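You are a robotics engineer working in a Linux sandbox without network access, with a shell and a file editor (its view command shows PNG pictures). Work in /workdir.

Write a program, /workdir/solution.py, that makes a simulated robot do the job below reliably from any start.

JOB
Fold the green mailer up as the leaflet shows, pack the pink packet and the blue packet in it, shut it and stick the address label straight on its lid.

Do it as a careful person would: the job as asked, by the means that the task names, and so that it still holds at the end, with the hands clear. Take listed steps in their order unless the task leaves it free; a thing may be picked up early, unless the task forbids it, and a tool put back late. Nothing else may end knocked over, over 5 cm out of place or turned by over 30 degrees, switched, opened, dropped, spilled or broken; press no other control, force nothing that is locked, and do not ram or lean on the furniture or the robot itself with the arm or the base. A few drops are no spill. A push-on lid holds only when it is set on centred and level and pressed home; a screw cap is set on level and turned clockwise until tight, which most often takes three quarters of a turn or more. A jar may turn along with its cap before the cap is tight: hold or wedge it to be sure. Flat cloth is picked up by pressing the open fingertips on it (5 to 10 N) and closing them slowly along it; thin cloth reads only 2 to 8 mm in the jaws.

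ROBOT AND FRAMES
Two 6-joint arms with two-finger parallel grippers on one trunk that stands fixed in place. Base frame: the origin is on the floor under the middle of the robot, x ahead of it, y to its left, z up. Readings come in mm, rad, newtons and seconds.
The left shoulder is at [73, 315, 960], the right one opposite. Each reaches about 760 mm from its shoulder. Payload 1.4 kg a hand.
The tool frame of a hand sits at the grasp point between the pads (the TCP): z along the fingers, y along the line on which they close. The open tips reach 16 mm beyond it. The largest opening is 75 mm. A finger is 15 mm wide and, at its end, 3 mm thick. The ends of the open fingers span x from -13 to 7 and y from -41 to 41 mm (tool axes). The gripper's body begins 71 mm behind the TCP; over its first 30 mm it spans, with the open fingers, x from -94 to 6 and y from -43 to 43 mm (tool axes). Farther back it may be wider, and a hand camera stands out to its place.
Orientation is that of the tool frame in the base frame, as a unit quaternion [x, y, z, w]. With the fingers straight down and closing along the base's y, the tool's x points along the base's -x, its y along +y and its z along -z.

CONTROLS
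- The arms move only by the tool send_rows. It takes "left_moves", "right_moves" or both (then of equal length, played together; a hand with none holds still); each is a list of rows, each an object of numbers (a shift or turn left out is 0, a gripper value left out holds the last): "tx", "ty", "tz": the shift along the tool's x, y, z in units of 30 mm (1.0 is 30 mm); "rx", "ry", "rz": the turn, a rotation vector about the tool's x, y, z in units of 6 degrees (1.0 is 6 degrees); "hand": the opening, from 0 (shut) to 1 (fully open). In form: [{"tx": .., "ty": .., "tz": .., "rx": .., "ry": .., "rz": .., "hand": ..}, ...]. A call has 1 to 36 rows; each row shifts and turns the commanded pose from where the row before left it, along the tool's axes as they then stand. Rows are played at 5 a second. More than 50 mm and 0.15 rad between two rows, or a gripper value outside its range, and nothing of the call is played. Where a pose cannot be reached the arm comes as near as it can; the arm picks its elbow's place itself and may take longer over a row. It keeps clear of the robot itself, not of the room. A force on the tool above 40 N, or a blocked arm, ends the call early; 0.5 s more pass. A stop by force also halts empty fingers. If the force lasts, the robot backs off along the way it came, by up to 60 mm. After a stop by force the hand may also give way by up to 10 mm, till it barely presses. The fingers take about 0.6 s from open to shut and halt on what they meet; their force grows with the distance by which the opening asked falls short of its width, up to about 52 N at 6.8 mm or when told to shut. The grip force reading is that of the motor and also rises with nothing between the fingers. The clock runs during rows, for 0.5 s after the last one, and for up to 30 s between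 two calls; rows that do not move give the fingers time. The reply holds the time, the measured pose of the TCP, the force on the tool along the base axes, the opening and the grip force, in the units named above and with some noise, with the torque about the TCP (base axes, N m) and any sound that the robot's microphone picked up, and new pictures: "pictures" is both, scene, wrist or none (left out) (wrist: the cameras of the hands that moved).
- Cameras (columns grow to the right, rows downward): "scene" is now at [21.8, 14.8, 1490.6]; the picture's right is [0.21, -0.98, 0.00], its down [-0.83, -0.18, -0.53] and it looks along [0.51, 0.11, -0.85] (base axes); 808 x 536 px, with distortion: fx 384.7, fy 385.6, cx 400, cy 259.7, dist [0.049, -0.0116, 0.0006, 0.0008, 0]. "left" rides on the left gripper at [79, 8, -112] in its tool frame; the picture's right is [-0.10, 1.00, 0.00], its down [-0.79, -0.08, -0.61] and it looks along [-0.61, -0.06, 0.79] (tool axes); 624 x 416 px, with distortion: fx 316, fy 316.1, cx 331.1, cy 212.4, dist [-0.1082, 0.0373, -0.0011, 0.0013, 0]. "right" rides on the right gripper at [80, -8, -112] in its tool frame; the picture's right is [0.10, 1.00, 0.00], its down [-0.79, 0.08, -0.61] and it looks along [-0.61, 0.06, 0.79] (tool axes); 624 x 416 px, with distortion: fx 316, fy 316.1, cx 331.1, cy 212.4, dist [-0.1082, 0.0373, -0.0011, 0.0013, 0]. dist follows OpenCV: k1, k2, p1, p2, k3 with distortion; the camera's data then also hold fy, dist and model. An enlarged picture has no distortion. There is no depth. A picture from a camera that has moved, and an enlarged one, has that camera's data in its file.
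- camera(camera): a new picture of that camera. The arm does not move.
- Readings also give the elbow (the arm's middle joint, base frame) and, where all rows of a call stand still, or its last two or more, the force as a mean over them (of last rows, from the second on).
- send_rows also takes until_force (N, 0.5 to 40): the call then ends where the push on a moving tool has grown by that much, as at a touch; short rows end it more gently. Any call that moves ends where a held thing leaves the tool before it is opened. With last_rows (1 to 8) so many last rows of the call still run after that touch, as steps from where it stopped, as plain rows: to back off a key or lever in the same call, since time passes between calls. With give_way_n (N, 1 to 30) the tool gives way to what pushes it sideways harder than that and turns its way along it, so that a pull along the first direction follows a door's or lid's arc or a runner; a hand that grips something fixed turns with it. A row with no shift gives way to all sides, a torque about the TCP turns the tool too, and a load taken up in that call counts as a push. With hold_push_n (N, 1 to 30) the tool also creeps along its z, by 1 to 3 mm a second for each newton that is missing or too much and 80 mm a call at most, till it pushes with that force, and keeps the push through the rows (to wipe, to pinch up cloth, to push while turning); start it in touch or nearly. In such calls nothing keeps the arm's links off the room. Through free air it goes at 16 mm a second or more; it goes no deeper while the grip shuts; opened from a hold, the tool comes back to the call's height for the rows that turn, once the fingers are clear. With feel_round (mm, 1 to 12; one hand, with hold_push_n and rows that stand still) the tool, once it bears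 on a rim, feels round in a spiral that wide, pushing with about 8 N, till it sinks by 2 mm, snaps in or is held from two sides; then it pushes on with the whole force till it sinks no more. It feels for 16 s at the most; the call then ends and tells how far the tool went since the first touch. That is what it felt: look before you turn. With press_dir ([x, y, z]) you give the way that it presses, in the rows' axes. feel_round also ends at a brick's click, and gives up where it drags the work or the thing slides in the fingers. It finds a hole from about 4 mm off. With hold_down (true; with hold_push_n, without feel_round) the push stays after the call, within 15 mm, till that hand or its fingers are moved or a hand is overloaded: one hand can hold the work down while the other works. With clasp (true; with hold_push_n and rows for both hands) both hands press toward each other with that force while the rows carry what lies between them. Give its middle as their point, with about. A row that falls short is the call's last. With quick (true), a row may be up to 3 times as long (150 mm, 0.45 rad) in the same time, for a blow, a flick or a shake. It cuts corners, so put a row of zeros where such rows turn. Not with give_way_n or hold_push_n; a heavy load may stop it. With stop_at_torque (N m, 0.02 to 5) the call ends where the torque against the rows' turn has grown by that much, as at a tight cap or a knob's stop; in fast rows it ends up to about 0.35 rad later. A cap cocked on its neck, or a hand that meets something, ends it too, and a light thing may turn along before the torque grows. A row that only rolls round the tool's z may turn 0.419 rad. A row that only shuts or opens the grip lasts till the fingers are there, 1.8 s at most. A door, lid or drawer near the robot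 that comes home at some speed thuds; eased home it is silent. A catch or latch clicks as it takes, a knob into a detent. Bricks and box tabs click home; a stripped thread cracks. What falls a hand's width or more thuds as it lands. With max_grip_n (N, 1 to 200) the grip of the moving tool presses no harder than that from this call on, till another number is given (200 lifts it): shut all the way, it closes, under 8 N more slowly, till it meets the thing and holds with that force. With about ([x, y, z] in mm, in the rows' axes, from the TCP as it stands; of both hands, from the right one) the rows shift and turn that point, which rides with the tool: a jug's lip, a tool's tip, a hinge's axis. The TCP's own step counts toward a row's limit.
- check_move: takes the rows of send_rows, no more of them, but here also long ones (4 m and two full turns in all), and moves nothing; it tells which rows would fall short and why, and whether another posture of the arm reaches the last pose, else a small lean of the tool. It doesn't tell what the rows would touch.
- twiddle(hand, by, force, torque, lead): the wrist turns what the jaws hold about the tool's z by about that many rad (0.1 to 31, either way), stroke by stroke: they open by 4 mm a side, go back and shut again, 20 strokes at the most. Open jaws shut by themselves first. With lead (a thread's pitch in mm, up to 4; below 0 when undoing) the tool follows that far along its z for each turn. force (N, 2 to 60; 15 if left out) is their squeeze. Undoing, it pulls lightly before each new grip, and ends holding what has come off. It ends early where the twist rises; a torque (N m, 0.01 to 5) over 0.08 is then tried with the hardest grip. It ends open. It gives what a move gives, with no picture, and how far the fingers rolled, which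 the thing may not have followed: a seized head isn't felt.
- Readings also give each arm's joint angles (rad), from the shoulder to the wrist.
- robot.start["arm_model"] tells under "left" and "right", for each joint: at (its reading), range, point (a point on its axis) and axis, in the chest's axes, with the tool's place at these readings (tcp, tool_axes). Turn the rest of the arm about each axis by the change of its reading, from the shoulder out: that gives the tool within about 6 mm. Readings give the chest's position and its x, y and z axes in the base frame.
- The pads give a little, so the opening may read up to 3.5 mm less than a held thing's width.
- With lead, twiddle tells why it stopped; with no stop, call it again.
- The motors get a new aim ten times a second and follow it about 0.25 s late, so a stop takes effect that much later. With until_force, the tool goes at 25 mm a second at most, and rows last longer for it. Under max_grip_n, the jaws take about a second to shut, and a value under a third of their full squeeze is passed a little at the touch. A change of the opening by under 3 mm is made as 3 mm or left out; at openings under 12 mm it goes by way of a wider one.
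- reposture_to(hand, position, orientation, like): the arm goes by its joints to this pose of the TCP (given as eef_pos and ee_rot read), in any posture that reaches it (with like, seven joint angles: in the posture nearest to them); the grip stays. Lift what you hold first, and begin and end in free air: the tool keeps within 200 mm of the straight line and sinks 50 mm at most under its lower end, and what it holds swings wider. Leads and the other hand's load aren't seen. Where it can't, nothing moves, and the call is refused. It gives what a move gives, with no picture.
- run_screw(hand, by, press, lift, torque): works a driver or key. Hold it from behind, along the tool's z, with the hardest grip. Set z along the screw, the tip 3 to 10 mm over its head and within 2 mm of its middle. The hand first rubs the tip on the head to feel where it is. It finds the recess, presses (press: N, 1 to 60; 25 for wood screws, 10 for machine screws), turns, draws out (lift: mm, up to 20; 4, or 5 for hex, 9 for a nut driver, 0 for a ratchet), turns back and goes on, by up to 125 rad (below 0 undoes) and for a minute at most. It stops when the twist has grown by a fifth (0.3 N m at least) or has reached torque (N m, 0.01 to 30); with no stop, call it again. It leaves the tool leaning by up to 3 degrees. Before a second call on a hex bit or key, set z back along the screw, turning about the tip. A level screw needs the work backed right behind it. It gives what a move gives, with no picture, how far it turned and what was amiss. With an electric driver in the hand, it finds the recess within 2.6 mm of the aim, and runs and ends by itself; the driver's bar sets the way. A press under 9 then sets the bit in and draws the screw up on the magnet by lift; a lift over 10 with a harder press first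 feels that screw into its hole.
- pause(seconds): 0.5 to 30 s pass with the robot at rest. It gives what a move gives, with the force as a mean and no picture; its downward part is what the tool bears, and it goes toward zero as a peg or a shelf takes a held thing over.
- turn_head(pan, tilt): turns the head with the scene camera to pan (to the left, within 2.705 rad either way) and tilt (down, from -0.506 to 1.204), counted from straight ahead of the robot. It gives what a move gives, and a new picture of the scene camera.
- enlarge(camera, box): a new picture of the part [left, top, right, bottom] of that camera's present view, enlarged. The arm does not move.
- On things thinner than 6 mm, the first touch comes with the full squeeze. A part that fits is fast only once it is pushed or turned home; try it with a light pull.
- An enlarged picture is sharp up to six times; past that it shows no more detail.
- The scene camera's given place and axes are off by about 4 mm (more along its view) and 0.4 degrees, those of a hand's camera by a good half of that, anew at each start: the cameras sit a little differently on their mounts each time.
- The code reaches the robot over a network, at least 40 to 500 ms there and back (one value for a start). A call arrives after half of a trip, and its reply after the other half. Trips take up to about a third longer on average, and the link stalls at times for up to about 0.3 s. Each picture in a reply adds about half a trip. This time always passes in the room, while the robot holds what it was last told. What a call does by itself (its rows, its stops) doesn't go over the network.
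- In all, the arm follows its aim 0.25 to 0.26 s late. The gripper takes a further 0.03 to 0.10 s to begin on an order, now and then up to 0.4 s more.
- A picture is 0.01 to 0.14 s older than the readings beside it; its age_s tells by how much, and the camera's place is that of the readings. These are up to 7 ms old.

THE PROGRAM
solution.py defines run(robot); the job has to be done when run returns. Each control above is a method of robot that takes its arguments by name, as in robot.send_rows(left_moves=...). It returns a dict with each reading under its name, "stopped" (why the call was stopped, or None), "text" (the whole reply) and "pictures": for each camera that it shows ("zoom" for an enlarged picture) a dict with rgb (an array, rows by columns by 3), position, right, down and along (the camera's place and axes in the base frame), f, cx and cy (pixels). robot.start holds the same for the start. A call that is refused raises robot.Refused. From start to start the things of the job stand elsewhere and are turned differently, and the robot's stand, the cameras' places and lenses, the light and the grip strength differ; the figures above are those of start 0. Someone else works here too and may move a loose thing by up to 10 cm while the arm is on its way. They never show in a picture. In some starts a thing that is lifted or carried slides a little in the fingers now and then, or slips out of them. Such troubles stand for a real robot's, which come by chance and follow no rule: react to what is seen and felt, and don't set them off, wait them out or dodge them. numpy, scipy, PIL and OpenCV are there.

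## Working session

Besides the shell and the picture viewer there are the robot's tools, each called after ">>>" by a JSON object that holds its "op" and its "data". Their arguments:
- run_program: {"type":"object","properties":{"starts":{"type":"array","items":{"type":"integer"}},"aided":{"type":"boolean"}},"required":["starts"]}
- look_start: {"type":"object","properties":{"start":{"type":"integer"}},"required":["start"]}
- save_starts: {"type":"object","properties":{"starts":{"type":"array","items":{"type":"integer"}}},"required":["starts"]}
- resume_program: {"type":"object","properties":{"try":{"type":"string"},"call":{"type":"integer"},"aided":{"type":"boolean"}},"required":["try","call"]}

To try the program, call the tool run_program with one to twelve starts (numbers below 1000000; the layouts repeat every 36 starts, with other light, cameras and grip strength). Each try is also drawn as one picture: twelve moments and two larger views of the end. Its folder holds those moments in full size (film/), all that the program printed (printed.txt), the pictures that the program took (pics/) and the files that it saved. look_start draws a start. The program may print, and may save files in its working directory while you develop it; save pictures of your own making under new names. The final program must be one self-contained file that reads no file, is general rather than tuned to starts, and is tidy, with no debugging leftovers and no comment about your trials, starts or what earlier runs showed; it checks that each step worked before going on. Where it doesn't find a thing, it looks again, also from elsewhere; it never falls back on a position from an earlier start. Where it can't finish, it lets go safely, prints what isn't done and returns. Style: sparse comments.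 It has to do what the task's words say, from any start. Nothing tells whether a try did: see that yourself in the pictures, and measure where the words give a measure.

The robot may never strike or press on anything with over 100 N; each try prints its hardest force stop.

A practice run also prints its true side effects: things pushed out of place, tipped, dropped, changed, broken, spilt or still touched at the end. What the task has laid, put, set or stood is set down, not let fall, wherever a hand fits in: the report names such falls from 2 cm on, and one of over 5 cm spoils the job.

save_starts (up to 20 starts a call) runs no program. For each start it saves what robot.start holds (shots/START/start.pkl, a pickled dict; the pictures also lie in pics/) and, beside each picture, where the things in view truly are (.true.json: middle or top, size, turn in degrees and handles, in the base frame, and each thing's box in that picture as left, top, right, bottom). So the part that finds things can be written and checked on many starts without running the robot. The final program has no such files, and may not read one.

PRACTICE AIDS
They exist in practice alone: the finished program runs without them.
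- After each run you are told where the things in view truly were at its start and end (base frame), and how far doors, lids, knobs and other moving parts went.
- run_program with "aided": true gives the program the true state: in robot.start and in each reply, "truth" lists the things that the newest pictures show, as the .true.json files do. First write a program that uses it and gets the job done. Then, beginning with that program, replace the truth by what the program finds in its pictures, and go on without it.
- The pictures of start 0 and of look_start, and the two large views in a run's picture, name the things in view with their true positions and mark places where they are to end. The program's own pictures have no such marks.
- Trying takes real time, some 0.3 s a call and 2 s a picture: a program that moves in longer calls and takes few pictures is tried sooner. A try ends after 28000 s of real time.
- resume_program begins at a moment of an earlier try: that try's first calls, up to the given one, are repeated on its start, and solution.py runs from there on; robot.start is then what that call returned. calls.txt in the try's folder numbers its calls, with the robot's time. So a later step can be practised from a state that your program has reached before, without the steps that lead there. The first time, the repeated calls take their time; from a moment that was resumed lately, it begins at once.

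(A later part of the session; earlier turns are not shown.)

```bash
cd /workdir && cat src/core.py src/blank.py src/shape.py src/plan.py
```

```text
import math
import re
from collections import Counter, namedtuple
from contextlib import suppress
from functools import cached_property, lru_cache, partial

import cv2
import numpy as np
from scipy.optimize import approx_fprime, least_squares
from scipy.sparse.csgraph import dijkstra
from scipy.spatial import ConvexHull
from scipy.spatial.transform import Rotation

TABLE = 740.0
DOWN = np.diag([-1.0, 1.0, -1.0])
Q_LOW = np.array([-2.58, -1.535, 0.035, -1.535, 0.035, -2.059])
Q_HIGH = np.array([3.01, 2.059, 3.054, 1.535, 3.106, 2.059])
LAG = np.radians([0.17, 0.5, 0.36, 0.23, 0.34, 0.3])
STIFFNESS = np.array([80.0, 80.0, 80.0, 10.0, 10.0, 10.0])
FLEX = np.radians([0.04, 0.04, 0.04, 0.33, 0.35, 0.1])
TIP = np.array([1.0, 0.0, 14.5])
PALM = np.array([6.0, 0.0, -71.0])
UP = np.array([0.0, 0.0, 1.0])
NONE = np.zeros(3)
WIDEST = 75.0


class Failed(Exception):
    pass


class NoRoom(Failed):
    pass


def sin(degrees):
    return math.sin(math.radians(degrees))


def cos(degrees):
    return math.cos(math.radians(degrees))


def cross(a, b):
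    return np.array([a[1] * b[2] - a[2] * b[1], a[2] * b[0] - a[0] * b[2], a[0] * b[1] - a[1] * b[0]])


def unit(v):
    v = np.asarray(v, float)
    return v / np.linalg.norm(v, axis=-1, keepdims=True)


def rot_x(a):
    c, s = math.cos(a), math.sin(a)
    return np.array([[1, 0, 0], [0, c, -s], [0, s, c]])


def rot_y(a):
    c, s = math.cos(a), math.sin(a)
    return np.array([[c, 0, s], [0, 1, 0], [-s, 0, c]])


def rot_z(a):
    c, s = math.cos(a), math.sin(a)
    return np.array([[c, -s, 0], [s, c, 0], [0, 0, 1]])


def rot_exp(v):
    return cv2.Rodrigues(np.asarray(v, float))[0]


def rot_log(R):
    return Rotation.from_matrix(R).as_rotvec()


def frame(R=None, p=(0, 0, 0)):
    T = np.eye(4)
    if R is not None:
        T[:3, :3] = R
    T[:3, 3] = p
    return T


def inverse(T):
    return frame(T[:3, :3].T, -T[:3, :3].T @ T[:3, 3])


def apply(T, p):
    return np.asarray(p, float) @ T[:3, :3].T + T[:3, 3]


def nudge(x, about=(0, 0, 0)):
    R = rot_exp(x[3:6])
    return frame(R, x[:3] + np.asarray(about) - R @ about)


def shifted(T, d):
    return frame(T[:3, :3], T[:3, 3] + d)


def blend(A, B, s):
    R = A[:3, :3] @ rot_exp(s * rot_log(A[:3, :3].T @ B[:3, :3]))
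    return frame(R, A[:3, 3] + s * (B[:3, 3] - A[:3, 3]))


def gap(A, B):
    c = (np.trace(A[:3, :3].T @ B[:3, :3]) - 1) / 2
    return np.linalg.norm(B[:3, 3] - A[:3, 3]), math.acos(min(1.0, max(-1.0, c)))


def heading(T):
    return math.degrees(math.atan2(T[1, 0], T[0, 0]))


def attitude(yaw=0.0, pitch=0.0, roll=0.0):
    """Fingers down at zero; pitch swings them along the heading, roll to its left (degrees)."""
    return rot_z(math.radians(yaw)) @ rot_y(-math.radians(pitch)) @ rot_x(math.radians(roll)) @ DOWN


class Arm:
    """Kinematics of one arm, with the errors between its readings and its true pose."""

    def __init__(self, name):
        self.name = name
        self.side = 1 if name == "left" else -1
        self.shoulder = np.array([60.0, 300.0 * self.side, 960.0])
        self.offset = np.zeros(6)
        self.base = np.eye(4)
        self.mount = np.eye(4)
        self.trim = np.zeros(6)
        self.way = np.zeros(6)
        self.lead = np.zeros(6)
        self.grip = 1.0
        self.q = self.aim = self.sent = None

    def links(self, q):
        s = self.side
        yaw = rot_z(-s * q[0])
        shoulder = self.shoulder + yaw @ [20, 0, 0]
        elbow = shoulder + yaw @ rot_y(q[1]) @ [0, 0, 264]
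        wrist = elbow + yaw @ rot_y(q[1] + q[2]) @ [-60, 0, 245]
        R = yaw @ rot_y(q[1] + q[2] + q[3] - math.pi)
        knuckle = wrist - 74 * R[:, 2]
        R = R @ rot_x(s * (q[4] - math.pi / 2)) @ rot_z(s * q[5]) @ DOWN
        return frame(R, knuckle + R @ [44, 0, 166.3]), np.array([shoulder, elbow, wrist, knuckle])

    def joints_for(self, T):
        s = self.side
        d = apply(T, [-44, 0, -166.3]) - self.shoulder
        heading = math.atan2(d[1], d[0])
        M = rot_z(-heading) @ T[:3, :3] @ DOWN
        tilt = math.atan2(M[0, 2], M[2, 2])
        r = math.hypot(d[0], d[1]) - 20 + 74 * math.sin(tilt)
        z = d[2] + 74 * math.cos(tilt)
        reach, fore = math.hypot(r, z), math.hypot(245, 60)
        bend = math.acos(max(-1.0, min(0.995, (reach ** 2 - 264 ** 2 - fore ** 2) / (2 * 264 * fore))))
        q2 = math.atan2(r, z) - math.atan2(fore * math.sin(bend), 264 + fore * math.cos(bend))
        q3 = bend + math.atan2(60, 245)
        return np.array([-s * heading, q2, q3, tilt + math.pi - q2 - q3,
                         math.pi / 2 - s * math.asin(M[1, 2]), s * math.atan2(M[1, 0], M[1, 1])])

    def sag(self, q):
        T, (shoulder, elbow, wrist, knuckle) = self.links(q)
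        out = np.array([math.cos(q[0]), -self.side * math.sin(q[0]), 0])
        mass = apply(T, [-35, 0, -105])
        lever = mass - knuckle
        weight = np.array([-lever[1], lever[0], 0]) * 0.00687
        turn = cross([-out[1], out[0], 0], wrist - knuckle) * self.side / 74
        g = np.array([0, (5.5 * elbow + 16.5 * wrist + 3.4 * knuckle + 6.9 * mass - 32.3 * shoulder) @ out / 1000 + 1.4,
                      0, (5.6 * knuckle + 6.87 * mass - 12.47 * wrist) @ out / 1000,
                      weight @ turn, -self.side * weight @ T[:3, 2]])
        return np.radians(g * [0, 0.04, 0, 0.33, 0.35, 0.1] + np.tanh(g / 0.03) * [0, 0, 0, 0.09, 0.05, 0.15])

    def true_pose(self, q, way=0.0):
        return self.base @ self.links(q + self.offset + self.sag(q) - [0.0023 * way, 0, 0, 0, 0, 0])[0]

    def solve(self, T):
        q = self.joints_for(inverse(self.base) @ T) - self.offset
        return q - self.sag(q)

    def levers(self, q, at=TIP):
        """Joint torques (N m) per newton at a tool point."""
        T, (shoulder, elbow, wrist, knuckle) = self.links(q)
        s, p = self.side, apply(T, at)
        across = np.array([s * math.sin(q[0]), math.cos(q[0]), 0])
        axes = [[0, 0, -s], across, across, across, s * cross(across, wrist - knuckle) / 74, -s * T[:3, 2]]
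        return cross(np.transpose(axes), (p - [self.shoulder, shoulder, elbow, wrist, knuckle, knuckle]).T).T / 1000

    def lean(self, q, force, at=TIP):
        """How far the command must lead the joints for the tool point to exert this force."""
        return self.levers(q, at) @ force * (1 / STIFFNESS + FLEX)

    def give(self, at=TIP):
        """How far (mm) a tool point yields to each newton."""
        J = self.levers(self.q, at)
        return 1000 * J.T @ (J / STIFFNESS[:, None])

    def miss(self, at=TIP):
        return apply(self.goal, at) - apply(self.pose, at)

    def slack(self, q):
        """Distance (rad) to the nearest joint limit."""
        return min((q - Q_LOW).min(), (Q_HIGH - q).min())

    def stretch(self, q):
        """How much farther (mm) the arm could reach."""
        return 64.5 * max(0, q[2] + min(0, self.offset[2]) - 0.24) ** 2

    def at_ease(self, q, slack):
        return self.slack(q) > slack and self.stretch(q) > 3

    def check(self, qs):
        if min(map(self.slack, qs)) < -0.025:
            raise Failed(f"the {self.name} arm does not reach")
        return qs

    @property
    def loaded(self):
        return self.q - FLEX * (self.aim + self.lead - self.q) * STIFFNESS * self.lead.any()

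    @property
    def pose(self):
        return self.true_pose(self.loaded, self.way[0])

    @property
    def goal(self):
        return self.true_pose(self.aim)


class Body:
    """The robot, commanded in true poses."""

    clicks = 0

    def __init__(self, robot):
        self.robot = robot
        self.left, self.right = self.arms = Arm("left"), Arm("right")
        self.take(robot.start)
        for arm in self.arms:
            self.resync(arm)

    def take(self, reply):
        self.reply = reply
        self.clicks += str(reply.get("heard")).count("click")
        for arm in self.arms:
            n = arm.name
            if n + "_eef_pos" not in reply:
                continue
            arm.read = frame(Rotation.from_quat(reply[n + "_ee_rot"]).as_matrix(), reply[n + "_eef_pos"])
            arm.q = np.array(reply[n + "_joint angles"])[[0, 1, 3, 4, 5, 6]]
            arm.force = np.array(reply.get(n + "_mean force", reply[n + "_wrist_force"]))
            arm.opening = reply[n + "_opening"]
        return reply

    def resync(self, arm):
        arm.sent, arm.aim, arm.trim, arm.lead = arm.read.copy(), arm.q.copy(), np.zeros(6), np.zeros(6)

    def relax(self, arm):
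        """Make the pose that the hand has reached its commanded one."""
        orientation, joints = Rotation.from_matrix(arm.read[:3, :3]).as_quat(), np.insert(arm.q, 2, 0)
        with suppress(self.robot.Refused):
            self.robot.reposture_to(hand=arm.name, position=arm.read[:3, 3].tolist(), orientation=orientation.tolist(), like=joints.tolist())
            self.resync(arm)

    def rows(self, arm, steps):
        out = []
        for q, grip, lead in steps:
            arm.way = np.clip(arm.way + (q - arm.aim) / 0.004, -1, 1)
            arm.trim = arm.trim * np.exp(-np.abs(q - arm.aim) / 0.05)
            arm.aim, arm.lead = q, lead
            T = arm.links(q + arm.trim + LAG * arm.way + lead)[0]
            step = inverse(arm.sent) @ T
            arm.sent = T
            values = np.r_[step[:3, 3] / 30, np.degrees(rot_log(step[:3, :3])) / 6]
            row = dict(zip(("tx", "ty", "tz", "rx", "ry", "rz"), values.tolist()))
            if grip is not None:
                row["hand"] = arm.grip = float(grip)
            out.append(row)
        return out

    def parted(self, paths, grips, leads):
        """Each arm's (joints, grip, lead) row by row, with long steps cut up."""
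        n = len(next(iter(paths.values())))
        steps = {a: [(a.aim, None, a.lead)] for a in paths}
        for i in range(n):
            ends = {a: (qs[i], leads[a][i] if a in leads else a.lead) for a, qs in paths.items()}
            starts = {a: steps[a][-1] for a in paths}
            sizes = [gap(a.links(starts[a][0] + starts[a][2])[0], a.links(q + lead)[0]) for a, (q, lead) in ends.items()]
            swings = [np.abs(q - starts[a][0]).max() / 0.2 for a, (q, _) in ends.items()]
            parts = math.ceil(max(1, *swings, *(max(d / 36, turn / 0.11) for d, turn in sizes)))
            for arm, (q, lead) in ends.items():
                q0, _, lead0 = starts[arm]
                grip = grips[arm][i] if np.ndim(grips.get(arm)) else grips.get(arm)
                steps[arm] += [(q0 + (q - q0) * k / parts, grip, lead0 + (lead - lead0) * k / parts)
                               for k in range(1, parts + 1)]
        return {a: rows[1:] for a, rows in steps.items()}

    def play(self, paths, grips=None, leads=None, **options):
        """Play joint paths of equal length, one per arm."""
        steps = self.parted(paths, grips or {}, leads or {})
        count = max(map(len, steps.values()))
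        for i in range(0, count, 36):
            moves = {a.name + "_moves": self.rows(a, rows[i:i + 36]) for a, rows in steps.items()}
            reply = self.take(self.robot.send_rows(**moves, **options))
            if reply["stopped"] or "out of reach" in reply["text"]:
                steps = {arm: steps.get(arm, [(arm.aim, None, arm.lead)] * count) for arm in self.arms}
                for arm in self.arms if reply["stopped"] else paths:
                    self.resync(arm)
                # Card that eases between open jaws ends a call like a lost load; the rest is played on.
                eased = re.search(r"row (\d+).*held thing", reply["text"])
                if not eased:
                    return False
                rest = {arm: list(zip(*rows[i + int(eased[1]) - 1:])) for arm, rows in steps.items()}
                return self.play(*({arm: parts[k] for arm, parts in rest.items()} for k in range(3)), **options)
        return True

    def sweep(self, arm, start, end):
        """A path that is straight in joint space, and slow at both ends."""
        distance, angle = gap(arm.links(start)[0], arm.links(end)[0])
        n = math.ceil(max(np.abs(end - start).max() / 0.1, distance / 32, angle / 0.1, 1))
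        speeds = np.r_[0.35, 0.7, np.ones(n - 1), 0.6, 0.3, 0.1]
        return list(start + np.outer(np.cumsum(speeds) / speeds.sum(), end - start))

    def hold(self, arm, rows=1, grip=None, **options):
        return self.play({arm: [arm.aim] * rows}, {arm: grip}, **options)

    def settle(self, *arms, tolerance=1.0, tries=4):
        """Work the joints against their friction until the free hands stand where they were sent."""
        for _ in range(tries):
            late = [a for a in arms if gap(a.true_pose(a.q), a.goal)[0] > tolerance]
            if not late:
                break
            for arm in late:
                miss = arm.aim - arm.q
                off, way = np.abs(miss) > 0.0012, np.sign(miss)
                further = off & (arm.way * way > 0.9)
                arm.trim = np.clip(np.where(further, arm.trim + 0.8 * miss, arm.trim * np.where(off, 0.5, 1)), -0.02, 0.02)
                arm.way = np.where(off, way, arm.way)
            if not self.play({a: [a.aim] for a in late}):
                raise Failed("a hand is blocked")


def aimed(point, z, x, at=TIP):
    """Pose with the fingers along z, the camera side toward x and the tool point `at` on point."""
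    z = unit(z)
    x = unit(np.asarray(x, float) - np.dot(x, z) * z)
    R = np.column_stack([x, cross(z, x), z])
    return frame(R, np.asarray(point, float) - R @ at)
def mirrored(points):
    return [(-u, v) for u, v in points][::-1]


def symmetric(points):
    return points + mirrored(points)


def blank_panels():
    """Panels by name: parent, a point on the crease, the direction away from it, and the outline."""
    ear = [(85.4, 62.7), (136, 62.7), (139.5, 65.6), (139.5, 104.3), (115.3, 118), (85.4, 120.5)]
    panels = {
        "base": (None, (0, 0), (0, 0), symmetric([(88.5, -59), (88.5, 59)])),
        "front": ("base", (0, -59), (0, -1),
                  symmetric([(5.2, -113.1), (9.1, -117), (10.5, -122.2), (85.4, -122.2), (85.4, -59)])),
        "back": ("base", (0, 59), (0, 1), symmetric([(85.4, 59), (85.4, 122)])),
        "lid": ("back", (0, 122), (0, 1), symmetric([(77.3, 122), (77.3, 236.4)])),
        "tuck": ("lid", (0, 236.4), (0, 1),
                 symmetric([(72, 236.4), (72, 271.5), (70.2, 279.8), (65.8, 286.9), (59, 291.8), (50.5, 293.4)])),
    }
    right = {
        "front ear": ("front", 85.4, [(u, -v) for u, v in ear][::-1]),
        "back ear": ("back", 85.4, ear),
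        "wing": ("lid", 77.3, [(77.3, 124), (93.7, 130.8), (104, 138.4), (117, 152.8), (130.7, 173.5),
                               (130.7, 211.6), (77.3, 229.6)]),
        "outer": ("base", 88.5, [(88.5, -60.1), (151.3, -60.1), (151.3, 60.1), (88.5, 60.1)]),
        "top": ("outer", 151.3, [(151.3, -56.1), (158, -56.1), (158, 56.1), (151.3, 56.1)]),
        "inner": ("top", 158, [(158, -56), (219.1, -53), (219.1, 53), (158, 56)]),
    }
    for s in (1, -1):
        for name, (parent, u, outline) in right.items():
            parent = (parent, s) if parent in right else parent
            panels[name, s] = (parent, (s * u, 0), (s, 0), outline if s > 0 else mirrored(outline))
    return panels


PANELS = blank_panels()
CARD = 3.0


@lru_cache(4096)
def creased(name, angle):
    _, point, away, _ = PANELS[name]
    return nudge(np.array([0, 0, 0, away[1], -away[0], 0]) * math.radians(angle), np.array([*point, CARD / 2]))


def panel_pose(name, angles):
    """A panel's move from its place in the flat blank, for crease angles in degrees."""
    parent = PANELS[name][0]
    return panel_pose(parent, angles) @ creased(name, angles.get(name, 0.0)) if parent else np.eye(4)


def folded(angles):
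    return {name: panel_pose(name, angles) for name in PANELS}


def crease_line(name, angles):
    """A point on a crease, and the axis about which it folds."""
    _, point, away, _ = PANELS[name]
    T = panel_pose(name, angles)
    return apply(T, [*point, CARD / 2]), T[:3, :3] @ [away[1], -away[0], 0]


@lru_cache(None)
def panel_size(name):
    """A panel's length along its crease, and its width from there."""
    _, point, away, outline = PANELS[name]
    out = (np.array(outline) - point) @ away
    return np.ptp(np.array(outline)[out < 0.1] @ away[::-1]), out.max()


def crease_moment(name, angle, rest):
    """The moment (N mm) that holds a crease at this angle."""
    spring = max(12.0, 0.44 * abs(angle) + 5, 0.8 * abs(rest) + 9)
    ears = np.interp(angle, [135, 143], [0, 250]) if name in ("front", "back") else 0
    return ears + 1.35 * panel_size(name)[0] * min(1.0, max(-1.0 if rest < 10 else -0.2, (angle - rest) / spring))


def sprung_back(angle):
    return math.copysign(max(0.0, 0.56 * abs(angle) - 5), angle)
def block(x, y, z):
    return np.array([[a, b, c] for a in x for b in y for c in z], float)


def strung(p, q, pitch):
    return np.linspace(p, q, int(np.linalg.norm(np.subtract(q, p)) / pitch) + 2)


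def thinned(points, pitch):
    return points[np.sort(np.unique((points / pitch).round(), axis=0, return_index=True)[1])]


class Shape:
    """Convex solids, known by their faces and by points along their edges."""

    def __init__(self, *solids, pitch=22.0):
        self.solids = solids
        hulls = [ConvexHull(corners) for corners in solids]
        faces = [np.unique(hull.equations.round(4), axis=0) for hull in hulls]
        self.faces = np.concatenate(faces)
        self.ends = np.cumsum([0] + [len(f) for f in faces])
        edges = [strung(*hull.points[[s[i], s[i - 1]]], pitch) for hull in hulls for s in hull.simplices for i in range(3)]
        self.points = np.concatenate([*solids, thinned(np.concatenate(edges), pitch)])

    def distances(self, points):
        """Each solid's distance from the nearest of the points."""
        heights = self.faces[:, :3] @ points.T + self.faces[:, 3:]
        return np.array([heights[a:b].max(0).min() for a, b in zip(self.ends, self.ends[1:])])


FINGER = np.r_[block((-5, 6.5), (0, 2.5), [14.5]), block((-89, 24), (0, 30), [-50]), block((-89, 10), (0, 30), [-70])]
HAND_BODY = [block((-94, 8), (-43, 43), (-101, -71)), block((-76, -12), (-32, 32), (-200, -100)),
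             block((62, 102), (-26, 26), (-135, -100)), block((-10, 70), (-8, 8), (-140, -125))]
TRUNK = Shape(block((-100, 150), (-425, 425), (0, 855)), block((-100, 100), (-350, 350), (855, 1010)), pitch=2000)
DEPTH = 620
WALLS = [block((3, 400), (-2000, 400), (-700, 1500)), block((-1500, 400), (3, 400), (-700, 1500))]
PACKET = block((-41, 41), (-25, 25), (-9, 9))
LABEL = block((-50, 50), (-46, 46), (-0.5, 0))
SOLIDS = {"pink": PACKET, "blue": PACKET, "label": LABEL, "feeder": block((-64, 64), (-22, 100), (-110, 0))}


@lru_cache(None)
def hand_shape(opening):
    finger = FINGER + [0, opening / 2, 0]
    return Shape(finger, finger * [1, -1, 1], *HAND_BODY)


def panel_points(outline, pitch=7.0):
    outline = np.array(outline, np.float32)
    (u0, v0), (u1, v1) = outline.min(0), outline.max(0)
    inner = [(u, v) for u in np.arange(u0, u1, 3 * pitch) for v in np.arange(v0, v1, 3 * pitch)
             if cv2.pointPolygonTest(outline, (float(u), float(v)), False) > 0]
    rim = np.concatenate([strung(p, q, pitch)[1:] for p, q in zip(outline, np.roll(outline, 1, 0))])
    points = np.r_[rim, np.reshape(inner, (-1, 2))]
    return np.c_[points, np.full(len(points), CARD / 2)]


PANEL_POINTS = {name: panel_points(panel[3]) for name, panel in PANELS.items()}


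@lru_cache(256)
def card_points(angles, without=()):
    return np.concatenate([apply(T, PANEL_POINTS[name]) for name, T in folded(dict(angles)).items() if name not in without])
# A hand's part in a step: it exerts force at its point `at` and may touch the panels `on` or the card within `near` of it.
# It is kept on course along the first `free` of its axes and follows the card along the others.
Touch = namedtuple("Touch", "pose opening force at on axes free near", defaults=(0.0, NONE, TIP, (), np.eye(3), 0, 0))
Stage = namedtuple("Stage", "hands place angles")
RANDOM = np.random.default_rng(0)


def turn(axis, degrees):
    return rot_exp(math.radians(degrees) * unit(axis))


def tipped(point, axis, degrees):
    return nudge(np.r_[NONE, math.radians(degrees) * unit(axis)], np.array(point, float))


def leaning(right, back, spin, side=1):
    """Fingers down in the mailer's axes, the wrist leaning right and back, the camera spun from the front to the right."""
    down = np.array([[0.0, -1, 0], [-1, 0, 0], [0, 0, -1]])
    return rot_y(math.radians(side * right)) @ rot_x(-math.radians(back)) @ rot_z(math.radians(side * spin)) @ down


def posed(R, point, at=TIP):
    return frame(R, np.asarray(point, float) - R @ at)


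def backed(touch, shift, **changes):
    return touch._replace(**{"pose": shifted(touch.pose, shift), "force": NONE, "free": 0, **changes})


def carried(touch, move):
    return touch._replace(pose=move @ touch.pose, force=move[:3, :3] @ touch.force, axes=touch.axes @ move[:3, :3].T)


def limbs(arm, q):
    """The hand's pose and points along the arm."""
    T, joints = arm.links(q + arm.offset)
    _, elbow, wrist, knuckle = apply(arm.base, joints)
    return arm.base @ T, np.array([knuckle, wrist, 0.75 * wrist + 0.25 * elbow, (wrist + elbow) / 2, elbow])


def apart(one, two):
    spare = [np.linalg.norm(one[2][:, None] - two[2], axis=2).min() - 145]
    for (shape, T, _), (other, U, limb) in ((one, two), (two, one)):
        spare += [shape.distances(apply(inverse(T) @ U, other.points)).min() - 15, shape.distances(apply(inverse(T), limb)).min() - 70]
    return min(spare)


def margins(stage, room):
    """Spare distances (mm) from joint limits, the table, the room, the card and the other hand."""
    angles = tuple(stage.angles.items())
    card = apply(stage.place, card_points(angles))
    out = {"card room": room.distances(card[::2])[len(TRUNK.solids):].min() + 8, "card table": card[:, 2].min() - TABLE + 20}
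    real, sent = [], []
    for arm, touch in stage.hands.items():
        q, shape, back = arm.solve(touch.pose), hand_shape(4 * round(touch.opening / 4)), inverse(touch.pose)
        reached, limb = limbs(arm, q)
        points = apply(touch.pose, shape.points)
        pressed = q + arm.lean(q, touch.force, touch.at) if touch.force.any() else q
        slack = 100 * min(arm.slack(q), arm.slack(pressed))
        stretch = min(arm.stretch(q), arm.stretch(pressed) + 3) - (gap(reached, touch.pose)[0] if arm.stretch(q) < 0.7 else 0)
        command, joints = arm.links(pressed)
        near = shape.distances(apply(back, card))
        if touch.on or touch.near:
            others = apply(back @ stage.place, card_points(angles, touch.on))
            near[:2] = shape.distances(others[((others - touch.at) ** 2).sum(1) > touch.near ** 2])[:2]
        out[arm.name + " joints"] = min(2 * slack, slack * math.sin(q[4]), 100 * math.sin(q[4]) - 17, stretch - 6)
        out[arm.name + " trunk"] = min(TRUNK.distances(apply(command, shape.points)).min() - 17, TRUNK.distances(joints[2:]).min() - 62)
        out[arm.name + " table"] = points[shape.points[:, 2] < -45, 2].min() - TABLE - 8
        out[arm.name + " room"] = min(room.distances(points).min(), room.distances(limb).min() - 55)
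        out[arm.name + " fingers"] = 2 * near[:2].min()
        out[arm.name + " card"] = min(near[2:].min(), np.linalg.norm(card[::6, None] - limb, axis=2).min() - 45)
        real.append((shape, touch.pose, limb))
        sent.append(real[-1] if pressed is q else (shape, *limbs(arm, pressed)))
    if len(real) == 2:
        out["hands"] = apart(*real)
        out["commands"] = apart(*sent) + 5 if any(t.force.any() for t in stage.hands.values()) else out["hands"] + 5
    return out


def choose(make, room, ranges, others=(), wanted=15.0, tries=4):
    """The settings, each given as (liked, low, high), that leave the most room in the stages that make(*settings) gives."""
    liked, low, high = np.array(ranges, float).T
    span = high - low

    def spare(x):
        return np.array([m for stage in make(*(low + (x - 1) * span)) for m in margins(stage, room).values()])

    def misfit(x):
        lack = np.maximum(wanted - spare(x), 0)
        return np.r_[lack * np.sqrt(1 + np.minimum(lack, 2 * wanted) / 4), 12 * (x - 1 - (liked - low) / span)]

    starts = [1 + (np.array(guess) - low) / span for guess in (liked, *others)]
    best = None
    for i in range(len(starts) + tries - 1):
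        x = starts[i] if i < len(starts) else min(1 + RANDOM.random((15, len(span))), key=lambda x: (misfit(x) ** 2).sum())
        fit = least_squares(misfit, np.clip(x, 1.001, 1.999), bounds=(1, 2), diff_step=0.004, max_nfev=20, ftol=0.02, xtol=0.003)
        if best is None or fit.cost < best.cost:
            best, least = fit, spare(fit.x).min()
        if least > wanted / 2:
            break
    return low + (best.x - 1) * span, least
```

```bash
cd /workdir && cat src/mover.py src/lid.py src/main.py
```

```text
class Mover(Body):
    """Moves the hands among the things on the table."""

    def __init__(self, robot):
        super().__init__(robot)
        self.place, self.angles, self.table, self.room = np.eye(4), dict.fromkeys(PANELS, 0.0), None, None
        self.loose, self.others = {}, []

    def furnish(self, *without):
        loose = [apply(T, SOLIDS[name]) for name, T in self.loose.items() if name not in without]
        self.room = Shape(*TRUNK.solids, *(apply(self.table, wall) for wall in WALLS), *loose, *self.others, pitch=2000)

    def on_table(self, points):
        """How far the points lie behind the table's front edge."""
        return apply(inverse(self.table), points)[..., 0] + DEPTH

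    def hand(self, side):
        return self.right if side > 0 else self.left

    def stage(self, hands, angles=None, place=None):
        return Stage(hands, self.place if place is None else place, {**self.angles, **(angles or {})})

    def best(self, make, ranges, others=(), ways=((),)):
        """The room that the best of the ways leaves, and that way (a tuple of first arguments for make) with its settings."""
        found = []
        for way in ways:
            settings, least = choose(partial(make, *way), self.room, ranges, others)
            found.append((least, [*way, *settings]))
            if least > 6:
                break
        return max(found, key=lambda f: f[0])

    def approved(self, what, make, least, settings):
        self.planned(what, make, settings)
        if least < -4:
            raise NoRoom(f"there is no room to {what}")
        return settings

    def plan(self, what, make, *choices, **more):
        return self.approved(what, make, *self.best(make, *choices, **more))

    def resting(self, arm):
        wall = 300 - apply(inverse(self.table), [290, 300, TABLE])[1]
        return Touch(posed(attitude(-15 * arm.side, 20), [290, min(420 * arm.side, wall - 125), 1040]))

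    def rest(self, *arms):
        for arm in arms or self.arms:
            if gap(arm.goal, self.resting(arm).pose)[0] > 15:
                self.travel(arm, self.resting(arm))

    def route(self, arm, touch, wanted):
        """Joint positions by which the arm gets to the pose, as clear of everything as may be."""
        other = self.hand(arm.side)
        opening = max(touch.opening, arm.grip * WIDEST)

        def spare(q):
            hands = {arm: Touch(arm.true_pose(q), opening), other: Touch(other.goal, other.grip * WIDEST)}
            found = margins(self.stage(hands), self.room)
            return np.array([found["hands"]] + [found[f"{arm.name} {name}"] for name in ("trunk", "table", "room", "fingers", "card")])

        def lack(q):
            T = arm.true_pose(q)
            needed = np.min([least - 2 + 0.2 * gap(T, end)[0] for least, end in zip(given, ends)], axis=0)
            return np.maximum(np.minimum(needed, wanted) - spare(q), 0) @ [1, 0.5, 1, 2, 0.5, 1]

        ends = [arm.goal, touch.pose]
        poses = [shifted(T, d) for T in ends for k in (50, 120, 200) for d in (k * UP, -k * T[:3, 2], k * unit([-0.3, arm.side, 1]))]
        poses += [shifted(blend(*ends, 0.5), [x, y * arm.side, z]) for x, y, z in ((0, 0, 120), (0, 120, 80), (-80, 60, 160))]
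        nodes = [arm.aim, arm.solve(touch.pose)] + [q for q in map(arm.solve, poses + [self.resting(arm).pose]) if arm.at_ease(q, 0.03)]
        given = [spare(q) for q in nodes[:2]]
        cost = np.linalg.norm((np.array(nodes)[:, None] - nodes) * [2, 2, 2, 1, 1, 1], axis=2) + 0.05
        tried = set()
        while True:
            before, way = dijkstra(cost, indices=0, return_predecessors=True)[1], [1]
            while way[0]:
                way.insert(0, before[way[0]])
            new = [leg for leg in zip(way, way[1:]) if leg not in tried]
            if not new:
                self.noted("route", arm, sum(cost[leg] for leg in zip(way, way[1:])), way)
                return [nodes[i] for i in way]
            for i, j in new:
                along = np.linspace(nodes[i], nodes[j], int(cost[i, j] / 0.09) + 3)
                cost[i, j] = cost[j, i] = cost[i, j] + (max(map(lack, along)) / 5) ** 2
                tried |= {(i, j), (j, i)}

    def travel(self, arm, touch, clearance=24.0):
        way = self.route(arm, touch, clearance)
        path = [q for start, end in zip(way, way[1:]) for q in self.sweep(arm, start, end)]
        grips = np.where(np.arange(len(path)) < len(path) // 2, arm.grip, touch.opening / WIDEST)
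        if not self.play({arm: arm.check(path)}, {arm: grips}, {arm: np.zeros((len(path), 6))}):
            raise Failed(f"the {arm.name} arm was stopped on its way")

    def glide(self, *steps, step=15.0, rows=1, **options):
        """Take the hands through these touches in straight lines, with their forces and openings."""
        arms = list(steps[0])
        paths, grips, leads = ({arm: [] for arm in arms} for _ in range(3))
        last = {arm: (arm.goal, arm.grip, arm.lead) for arm in arms}
        for hands in steps:
            sizes = [gap(last[arm][0], hands[arm].pose) for arm in arms]
            jaws = max(abs(t.opening - last[arm][1] * WIDEST) * t.force.any() for arm, t in hands.items())
            n = max(rows, *(math.ceil(max(d / step, a / 0.1, jaws / 6)) for d, a in sizes))
            for arm in arms:
                touch, (T, grip, lead) = hands[arm], last[arm]
                last[arm] = touch.pose, touch.opening / WIDEST, arm.lean(arm.solve(touch.pose), touch.force, touch.at)
                for s in np.arange(1, n + 1) / n:
                    paths[arm] += arm.check([arm.solve(blend(T, touch.pose, s))])
                    grips[arm].append(min(1.0, max(0.0, grip + s * (last[arm][1] - grip))))
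                    leads[arm].append(lead + s * (last[arm][2] - lead))
        if not self.play(paths, grips, leads, **options):
            raise Failed("a hand was stopped")

    def guide(self, steps, limit=5.0, give=5.0, tolerance=4.0, optional=0):
        """Take the hands through these touches, pressing harder or less as they lag or run ahead; the last may be optional."""
        slip = {arm: np.zeros(3) for arm in steps[0]}
        extra = {arm: np.zeros(3) for arm in steps[0]}
        sent = []
        for hands, left in zip(steps, range(len(steps))[::-1]):
            for attempt in range(3 if left else 6):
                sent.append({arm: t._replace(pose=shifted(t.pose, slip[arm] @ t.axes), force=t.force + extra[arm] @ t.axes)
                             for arm, t in hands.items()})
                try:
                    self.glide(sent[-1], rows=1 if attempt else 2)
                except Failed:
                    if left >= optional:
                        raise
                    return self.glide(sent[-3], rows=3)
                lags = []
                for arm, t in hands.items():
                    miss, free = t.axes @ (apply(t.pose, t.at) - apply(arm.pose, t.at)), t.axes[:t.free]
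                    lag = miss[:t.free] + slip[arm][:t.free]
                    slip[arm][t.free:] = np.clip(-miss[t.free:], -give, give)
                    more = 0.8 * np.linalg.solve(free @ arm.give(t.at) @ free.T + np.eye(t.free), lag) + 0.04 * lag
                    extra[arm][:t.free] = np.clip(extra[arm][:t.free] + more, -limit, limit)
                    lags.append(np.linalg.norm(lag))
                    self.trace(arm, t, miss, extra[arm])
                if max(lags) < (tolerance if left else 2.0):
                    break
            if max(lags) > 15 and left >= optional:
                raise Failed("the card does not follow the hand")

    def approach(self, arm, touch, away, check=None):
        """Bring the hand to the touch from that far away, without its force."""
        self.travel(arm, backed(touch, away))
        if check:
            check()
        self.glide(*[{arm: backed(touch, (left + 4 * touch.force.any()) * unit(away))} for left in (9, 4, 0)])
        self.settle(arm, tries=2)

    def press(self, hands):
        (arm, touch), = hands.items()
        self.approach(arm, touch, 45 * UP)
        self.glide({arm: touch}, rows=4)

    def leave(self, arm, away, opening=None):
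        touch = Touch(arm.goal, arm.grip * WIDEST)
        steps = [touch, touch] if arm.lead.any() else []
        if opening is not None:
            touch = touch._replace(opening=opening)
            steps += [touch] * 3
        for shift in strung(NONE, away, 20)[1:]:
            spare = margins(self.stage({arm: backed(touch, shift)}), self.room)
            if min(spare[arm.name + " trunk"], spare[arm.name + " room"]) < -8 or arm.slack(arm.solve(shifted(touch.pose, shift))) < -0.02:
                break
            steps.append(backed(touch, shift))
        self.glide(*[{arm: t} for t in steps or [touch]], step=20)

    def withdraw(self, *arms):
        """Let go, draw the fingers out and go to rest, as far as each of these can be done."""
        busy = [arm for arm in arms if gap(arm.goal, self.resting(arm).pose)[0] > 15]
        for arm in sorted(busy, key=lambda arm: -arm.pose[2, 3]):
            with suppress(Failed, self.robot.Refused):
                self.relax(arm)
                gripped = arm.opening > 1
                away = np.maximum(-90 * arm.pose[:3, 2], [-90, -90, -10])
                self.leave(arm, away, min(WIDEST, arm.opening + gripped * (22 if away[2] > 45 else 55)))
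        for arm in busy:
            with suppress(Failed, self.robot.Refused):
                self.travel(arm, self.resting(arm)._replace(opening=arm.grip * WIDEST))
class Closer(Folder):
    """Packs and shuts the box."""

    def __init__(self, robot):
        super().__init__(robot)
        self.packed = {}

    def pack(self, colour):
        def course(lean, v, u):
            slot = self.place @ frame(turn([0, -side, 0], lean) @ turn(UP, 90), [side * u, v, CARD + 8 + 25 * sin(lean)])
            over = shifted(slot, 76 * slot[:3, 2])
            beside = self.place @ frame(turn(UP, 90), [math.copysign(205, apply(inverse(self.place), start[:3, 3])[0]), 0, 35])
            return [beside, shifted(blend(beside, over, 0.35), 40 * UP)] * (not inside) + [over, blend(over, slot, 0.7), slot]

        self.rest()
        self.look()
        start = self.find(colour)
        inside = self.in_box(start)
        side, u = (-1, 57 - max(self.packed.values())) if self.packed else (1, 35)
        if not (self.packed and self.in_box(start, 68)):
            self.carry(colour, course, [(8, 0, 16), (4, 0, 9), (u, u - 1, u + 1)], self.plan if inside else self.prepare)
            self.look()
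        if not self.in_box(self.loose[colour]):
            raise Failed(f"the {colour} packet is not in the mailer")
        self.packed[colour] = np.clip(apply(inverse(self.place), self.loose[colour][:3, 3])[0], 27, 38)
        del self.loose[colour]
        self.furnish()

    def present(self, what, side, make, ranges):
        """Plan a step along with the place of the box, and bring the box there with the hand that is to hold it."""
        def holder(*grip):
            return {self.hand(side): self.front_grip(self.place, {}, *grip, side)._replace(force=-6 * UP)}

        def stages(*settings):
            first, self.place = self.stage(holder(*settings[3:5])), self.spot(*settings[:3])
            later, self.place = make(holder(*settings[3:5]), *settings[5:]), first.place
            return [first, *later]

        ranges = [*SPOT[:2], (15 * side, -45, 45), (10, -20, 40), (30, 0, 45), *ranges]
        settings = self.plan(what, stages, ranges, [(0, y, *(liked for liked, _, _ in ranges[2:])) for y in (-170 * side, 100 * side)])
        self.slide(self.spot(*settings[:3]), side, *settings[3:5])
        self.glide(holder(*settings[3:5]), rows=3)
        self.glance()
        return settings[5:]

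    def crease(self, flap, side):
        """Take a flap of the lid by its faces and twist it about its crease."""
        arm = self.hand(side)

        def twisted(angle, u, v, slant, ahead):
            angles = {**self.angles, flap: angle}
            pose = panel_pose(flap, angles) @ gripping(side * u, v, 90 + side * (90 + slant), -side)
            return Touch(self.place @ tipped(pose[:3, 3], crease_line(flap, angles)[1], max(0, ahead - angle)) @ pose, on=(flap,))

        def stages(holder, *grip):
            states = [(start, 60, 45), (start, 60, 0), (102, 0, 0), (56, 24, 0), (56, 24, 45)]
            touches = [twisted(angle, *grip) for angle, _, _ in states]
            return [self.stage({arm: backed(t, -away * t.pose[:3, 2], opening=opening), **holder}, {flap: angle})
                    for t, (angle, opening, away) in zip(touches, states)]

        start = self.angles[flap]
        spot = [(30, 0, 48), (268, 260, 276), (60, 5, 90)] if flap == "tuck" else [(103, 97, 108), (190, 170, 200), (30, -10, 70)]
        grip = self.present("crease a flap of the lid", -side, stages, spot + [(0, 0, 35)])
        flat = twisted(start, *grip)
        self.grasp(arm, flat, -45 * flat.pose[:3, 2], 60)
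        self.glide(*[{arm: twisted(angle, *grip)} for angle in np.linspace(start, 102, 11)])
        self.snap("twisted")
        self.robot.pause(seconds=3)
        self.glide(*[{arm: twisted(angle, *grip)} for angle in (87, 71, 56)])
        self.angles[flap] = 55
        self.leave(arm, -45 * arm.goal[:3, 2], 24)
        self.rest(arm)
        self.leave(self.hand(-side), 65 * UP, 24)

    def clamping(self, side, lid, u, v, slant, opening=0.0, place=None):
        """The hand on the lid and a wing that is folded onto it, one finger lying against the lid."""
        angles, place = {**self.angles, "lid": lid, ("wing", side): 172}, self.place if place is None else place
        grip = shifted(gripping(side * u, v, 90 + side * (90 + slant), -side), max(2, opening / 2 - 4) * UP)
        return self.stage({self.hand(side): Touch(place @ panel_pose("lid", angles) @ grip, opening, on=("lid", ("wing", side)))}, angles, place)

    def unclamping(self, side, lid, grip, place=None):
        stage = self.clamping(side, lid, *grip, 60, place)
        return [stage._replace(hands={arm: backed(t, k * side * stage.place[:3, 0]) for arm, t in stage.hands.items()}) for k in (0, 55)]

    def flatten_wing(self, side):
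        """Fold a creased wing right onto the lid, so that it will stay past the square. The left hand also bends the lid forward."""
        arm, other, lid = self.hand(side), self.hand(-side), self.angles["lid"]

        def pushing(away, force, *grip):
            outward = side * self.place[:3, 0]
            return {arm: backed(self.clamping(side, lid, *grip).hands[arm], away * outward, opening=64, force=-force * outward)}

        def stages(holder, *grip):
            pushes = [self.clamping(side, lid, *grip)._replace(hands={**pushing(away, 0, *grip), **holder}) for away in (68, 0)]
            return [*pushes, self.clamping(side, lid if side > 0 else 45, *grip)]

        grip = self.present("flatten a wing", -side, stages, [(44, 38, 48), (190, 176, 200), (0, -30, 30)])
        self.travel(arm, pushing(68, 0, *grip)[arm])
        self.glide(*[pushing(*state, *grip) for state in ((54, 0), (27, 3.5), (0, 2.5))], step=7)
        self.snap("pushed")
        self.hold(arm, 1, 0)
        self.glide(self.clamping(side, lid, *grip).hands, rows=2)
        if not 4 < arm.opening < 12:
            raise Failed("a wing did not fold")
        self.angles["wing", side] = 100
        if side < 0:
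            self.leave(other, 65 * UP, 24)
            self.rest(other)
            self.swing_lid(grip)
        self.glide(*[stage.hands for stage in self.unclamping(side, self.angles["lid"], grip)], rows=8)
        if side > 0:
            self.leave(other, 65 * UP, 24)

    def swing_lid(self, grip):
        left, angles = self.left, np.linspace(self.angles["lid"], 45, 12)
        self.glide(*[{left: self.clamping(-1, angle, *grip).hands[left]._replace(force=-2.5 * UP)} for angle in angles])
        self.snap("swung")
        self.robot.pause(seconds=4)
        spot = self.plan("let the lid go", lambda *s: self.unclamping(-1, 16, grip, self.spot(*s)), [*SPOT[:2], (28, 0, 45)])
        self.glide(*[self.clamping(-1, angle, *grip).hands for angle in (36, 26, 16)])
        self.place, self.angles["lid"] = self.spot(*spot), 16
        self.glide(self.clamping(-1, 16, *grip).hands, rows=8)

    def shut_lid(self):
        """With the left hand as a stop behind the box, one right finger bends the tuck in and the other lowers the lid."""
        left, right = self.arms
        lid, rest = self.angles["lid"], self.angles["tuck"]

        def stopping(u, *lean):
            return Touch(self.place @ posed(leaning(*lean, -1), [u, 63, 44]), on=("back", "lid"))

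        def tucking(angle, tuck, depth, u, lean, back):
            moments = {"lid": 0.6 * crease_moment("lid", angle, lid) + np.interp(angle, [43, 62], [0, 240]), "tuck": 0.85 * crease_moment("tuck", tuck, rest)}
            touch = self.nudging({"lid": angle, "tuck": tuck}, "tuck", u, depth, turn([-1, 0, 0], back) @ leaning(lean, 0, 90), 50, 1, 2, moments)
            touch = touch._replace(on=("lid", "tuck"))
            return touch._replace(axes=touch.axes[[1, 0, 2]], free=1) if tuck > 105 else touch

        def shutting(angle, push, u, lean, _):
            back, opening = np.interp(angle, [76, 80], [-9, -3]), np.interp(angle, [76, 80], [50, 72])
            touch = self.nudging({"lid": angle}, "lid", u, 45, turn([-1, 0, 0], back) @ leaning(lean, 0, 90), opening, -1, 2)
            return touch._replace(force=-push * UP, on=("lid", "tuck"))

        def stages(*settings):
            hand, stop = settings[:3], stopping(settings[0], *settings[3:])
            first = self.stage({right: backed(tucking(*course[0], *hand), 30 * UP), left: backed(stop, 25 * self.place[:3, 1] + 15 * UP)})
            later = [self.stage({right: tucking(*state, *hand), left: stop}, {"lid": state[0], "tuck": state[1]}) for state in course[3::4]]
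            return [first, *later, self.stage({right: shutting(90, 12, *hand), left: stop}, {"lid": 90, "tuck": 90})]

        course = [(*state, 11) for state in [*np.linspace((lid, rest), (40, rest + 14), 4), (42, 82), (44, 92), (45, 102)]]
        course += [(46, 112, 14), (52, 112, 16), (58, 112, 18), (63, 112, 18), (66, 112, 18)]
        settings = self.prepare("shut the lid", stages, [(18, 14, 30), (20, 0, 45), (-26, -40, -15), (55, 20, 75), (25, 10, 50), (80, -90, 130)])
        hand, stop, behind = settings[:3], stopping(settings[0], *settings[3:]), self.place[:3, 1]
        self.approach(left, stop, 25 * behind + 15 * UP, self.glance)
        self.glance()
        self.approach(right, backed(tucking(*course[0], *hand), 8 * UP), 30 * UP)
        steps = [{right: tucking(*state, *hand)} for state in course]
        self.guide(steps[:5], limit=1)
        self.glide({left: stop._replace(force=-4 * behind), **steps[5]}, rows=4)
        self.snap("tuck", "right")
        self.glide(steps[6], rows=3)
        self.guide(steps[7:], limit=4, give=2)
        self.snap("tuck", "right")
        self.angles["lid"], self.angles["tuck"] = 70, 102
        self.glide(*[{left: backed(stop, 6 * behind), right: shutting(angle, 5, *hand)} for angle in (76, 80)], rows=5)
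        self.snap("free", "right")
        self.guide([{right: shutting(angle, 4, *hand)} for angle in (84, 89)], limit=6)
        self.angles["lid"], self.angles["tuck"] = 85, 93
        self.push_home(right, shutting(90, 0, *hand))
        self.leave(left, 25 * behind + 15 * UP)

    def push_home(self, arm, touch):
        for push in (12, 17, 22):
            self.glide({arm: touch._replace(force=-push * UP)}, rows=4)
            self.take(self.robot.pause(seconds=8))
            self.snap("pressed", arm.name)
            self.noted("home", arm.miss(touch.at), arm.force)
            if arm.miss(touch.at)[2] > -4:
                self.angles.update(dict.fromkeys(["lid", "tuck", ("wing", 1), ("wing", -1)], 90))
                break
        self.leave(arm, 70 * UP)

    def press_lid(self):
        def pressing(side, *lean):
            return {self.hand(side): Touch(self.place @ posed(leaning(*lean, side), [0, -30, 68]), force=-8 * UP, on=("lid", "tuck"))}

        settings = self.plan("press the lid", lambda *s: [self.stage(pressing(*s))], PIN[1:], ways=[(1,), (-1,)])
        (arm, touch), = pressing(*settings).items()
        self.travel(arm, backed(touch, 70 * UP))
        self.glide({arm: touch}, step=5)
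        self.push_home(arm, touch)
SIDES = {1: "right", -1: "left"}


class Worker(Labeller):
    def __init__(self, robot):
        super().__init__(robot)
        self.tries = Counter()

    def remaining(self):
        """The steps still to be done, each with its name and the creases that it works on, or None if the next follows at once."""
        angles = self.angles
        if not self.sightings:
            yield "find the things", self.calibrate, []
        if len(self.contacts) < 2:
            yield "lay the blank out", self.lay_out, []
        if angles["front"] < 12.5 - 1.5 * self.tries["lift the front wall"]:
            yield "lift the front wall", self.lift_front, ["front"]
        for wall, action in (("front", self.raise_front), ("back", self.raise_back)):
            if angles[wall] < 70:
                yield f"raise the {wall} wall", action, [wall, (wall + " ear", 1), (wall + " ear", -1)]
        for side in (-1, 1):
            for wall in ("back", "front"):
                if angles[wall + " ear", side] < 65 and angles["outer", side] < 15:
                    yield f"fold the {SIDES[side]} {wall} ear", partial(self.fold_ear, wall, side), [(wall + " ear", side)]
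        for side in (1, -1):
            if angles["outer", side] < 12:
                yield f"bend the {SIDES[side]} side up", partial(self.rock, side), [("outer", side)]
            if not self.locked(side):
                yield f"lock the {SIDES[side]} side", partial(self.roll_side, side), [(part, side) for part in ("outer", "top", "inner")]
        for colour in PACKETS:
            if colour not in self.packed:
                yield f"pack the {colour} packet", partial(self.pack, colour), []
        if angles["lid"] < 61:
            for side in (1, -1):
                if angles["wing", side] < 40:
                    yield f"crease the {SIDES[side]} wing", partial(self.crease, ("wing", side), side), [("wing", side)]
            if angles["tuck"] < 40:
                yield "crease the tuck flap", partial(self.crease, "tuck", -1), ["tuck"]
            for side in (1, -1):
                if angles["wing", side] < 75 or (side < 0 and angles["lid"] < 3):
                    yield f"fold the {SIDES[side]} wing in", partial(self.flatten_wing, side), ["lid"]
            yield "tuck the lid in", self.shut_lid, ["lid", "tuck"]
        if angles["lid"] < 90:
            yield "press the lid shut", self.press_lid, ["lid"]
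        if not self.label_hold:
            yield "take the label", self.take_label, None
        if not self.label_laid:
            yield "stick the label on", self.lay_label, []
        if not self.label_rubbed:
            yield "rub the label down", self.rub_label, []

    def work(self):
        while step := next(self.remaining(), None):
            name, action, creases = step
            self.tries[name] += 1
            if self.tries[name] > 5:
                raise Failed(f"five tries to {name} have failed")
            self.noted("step", name)
            try:
                action()
                if creases is None:
                    continue
                self.rest()
            except (Failed, self.robot.Refused) as failure:
                print(f"Could not {name}: {failure}.")
                self.noted("failed", failure)
                self.withdraw(*self.arms)
            self.look(*creases or [])


def run(robot):
    worker = Worker(robot)
    try:
        worker.work()
    except (Failed, robot.Refused) as failure:
        worker.withdraw(*worker.arms)
        print(f"Stopped, as {failure}. Not done: {', '.join(name for name, _, _ in worker.remaining())}.")
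```

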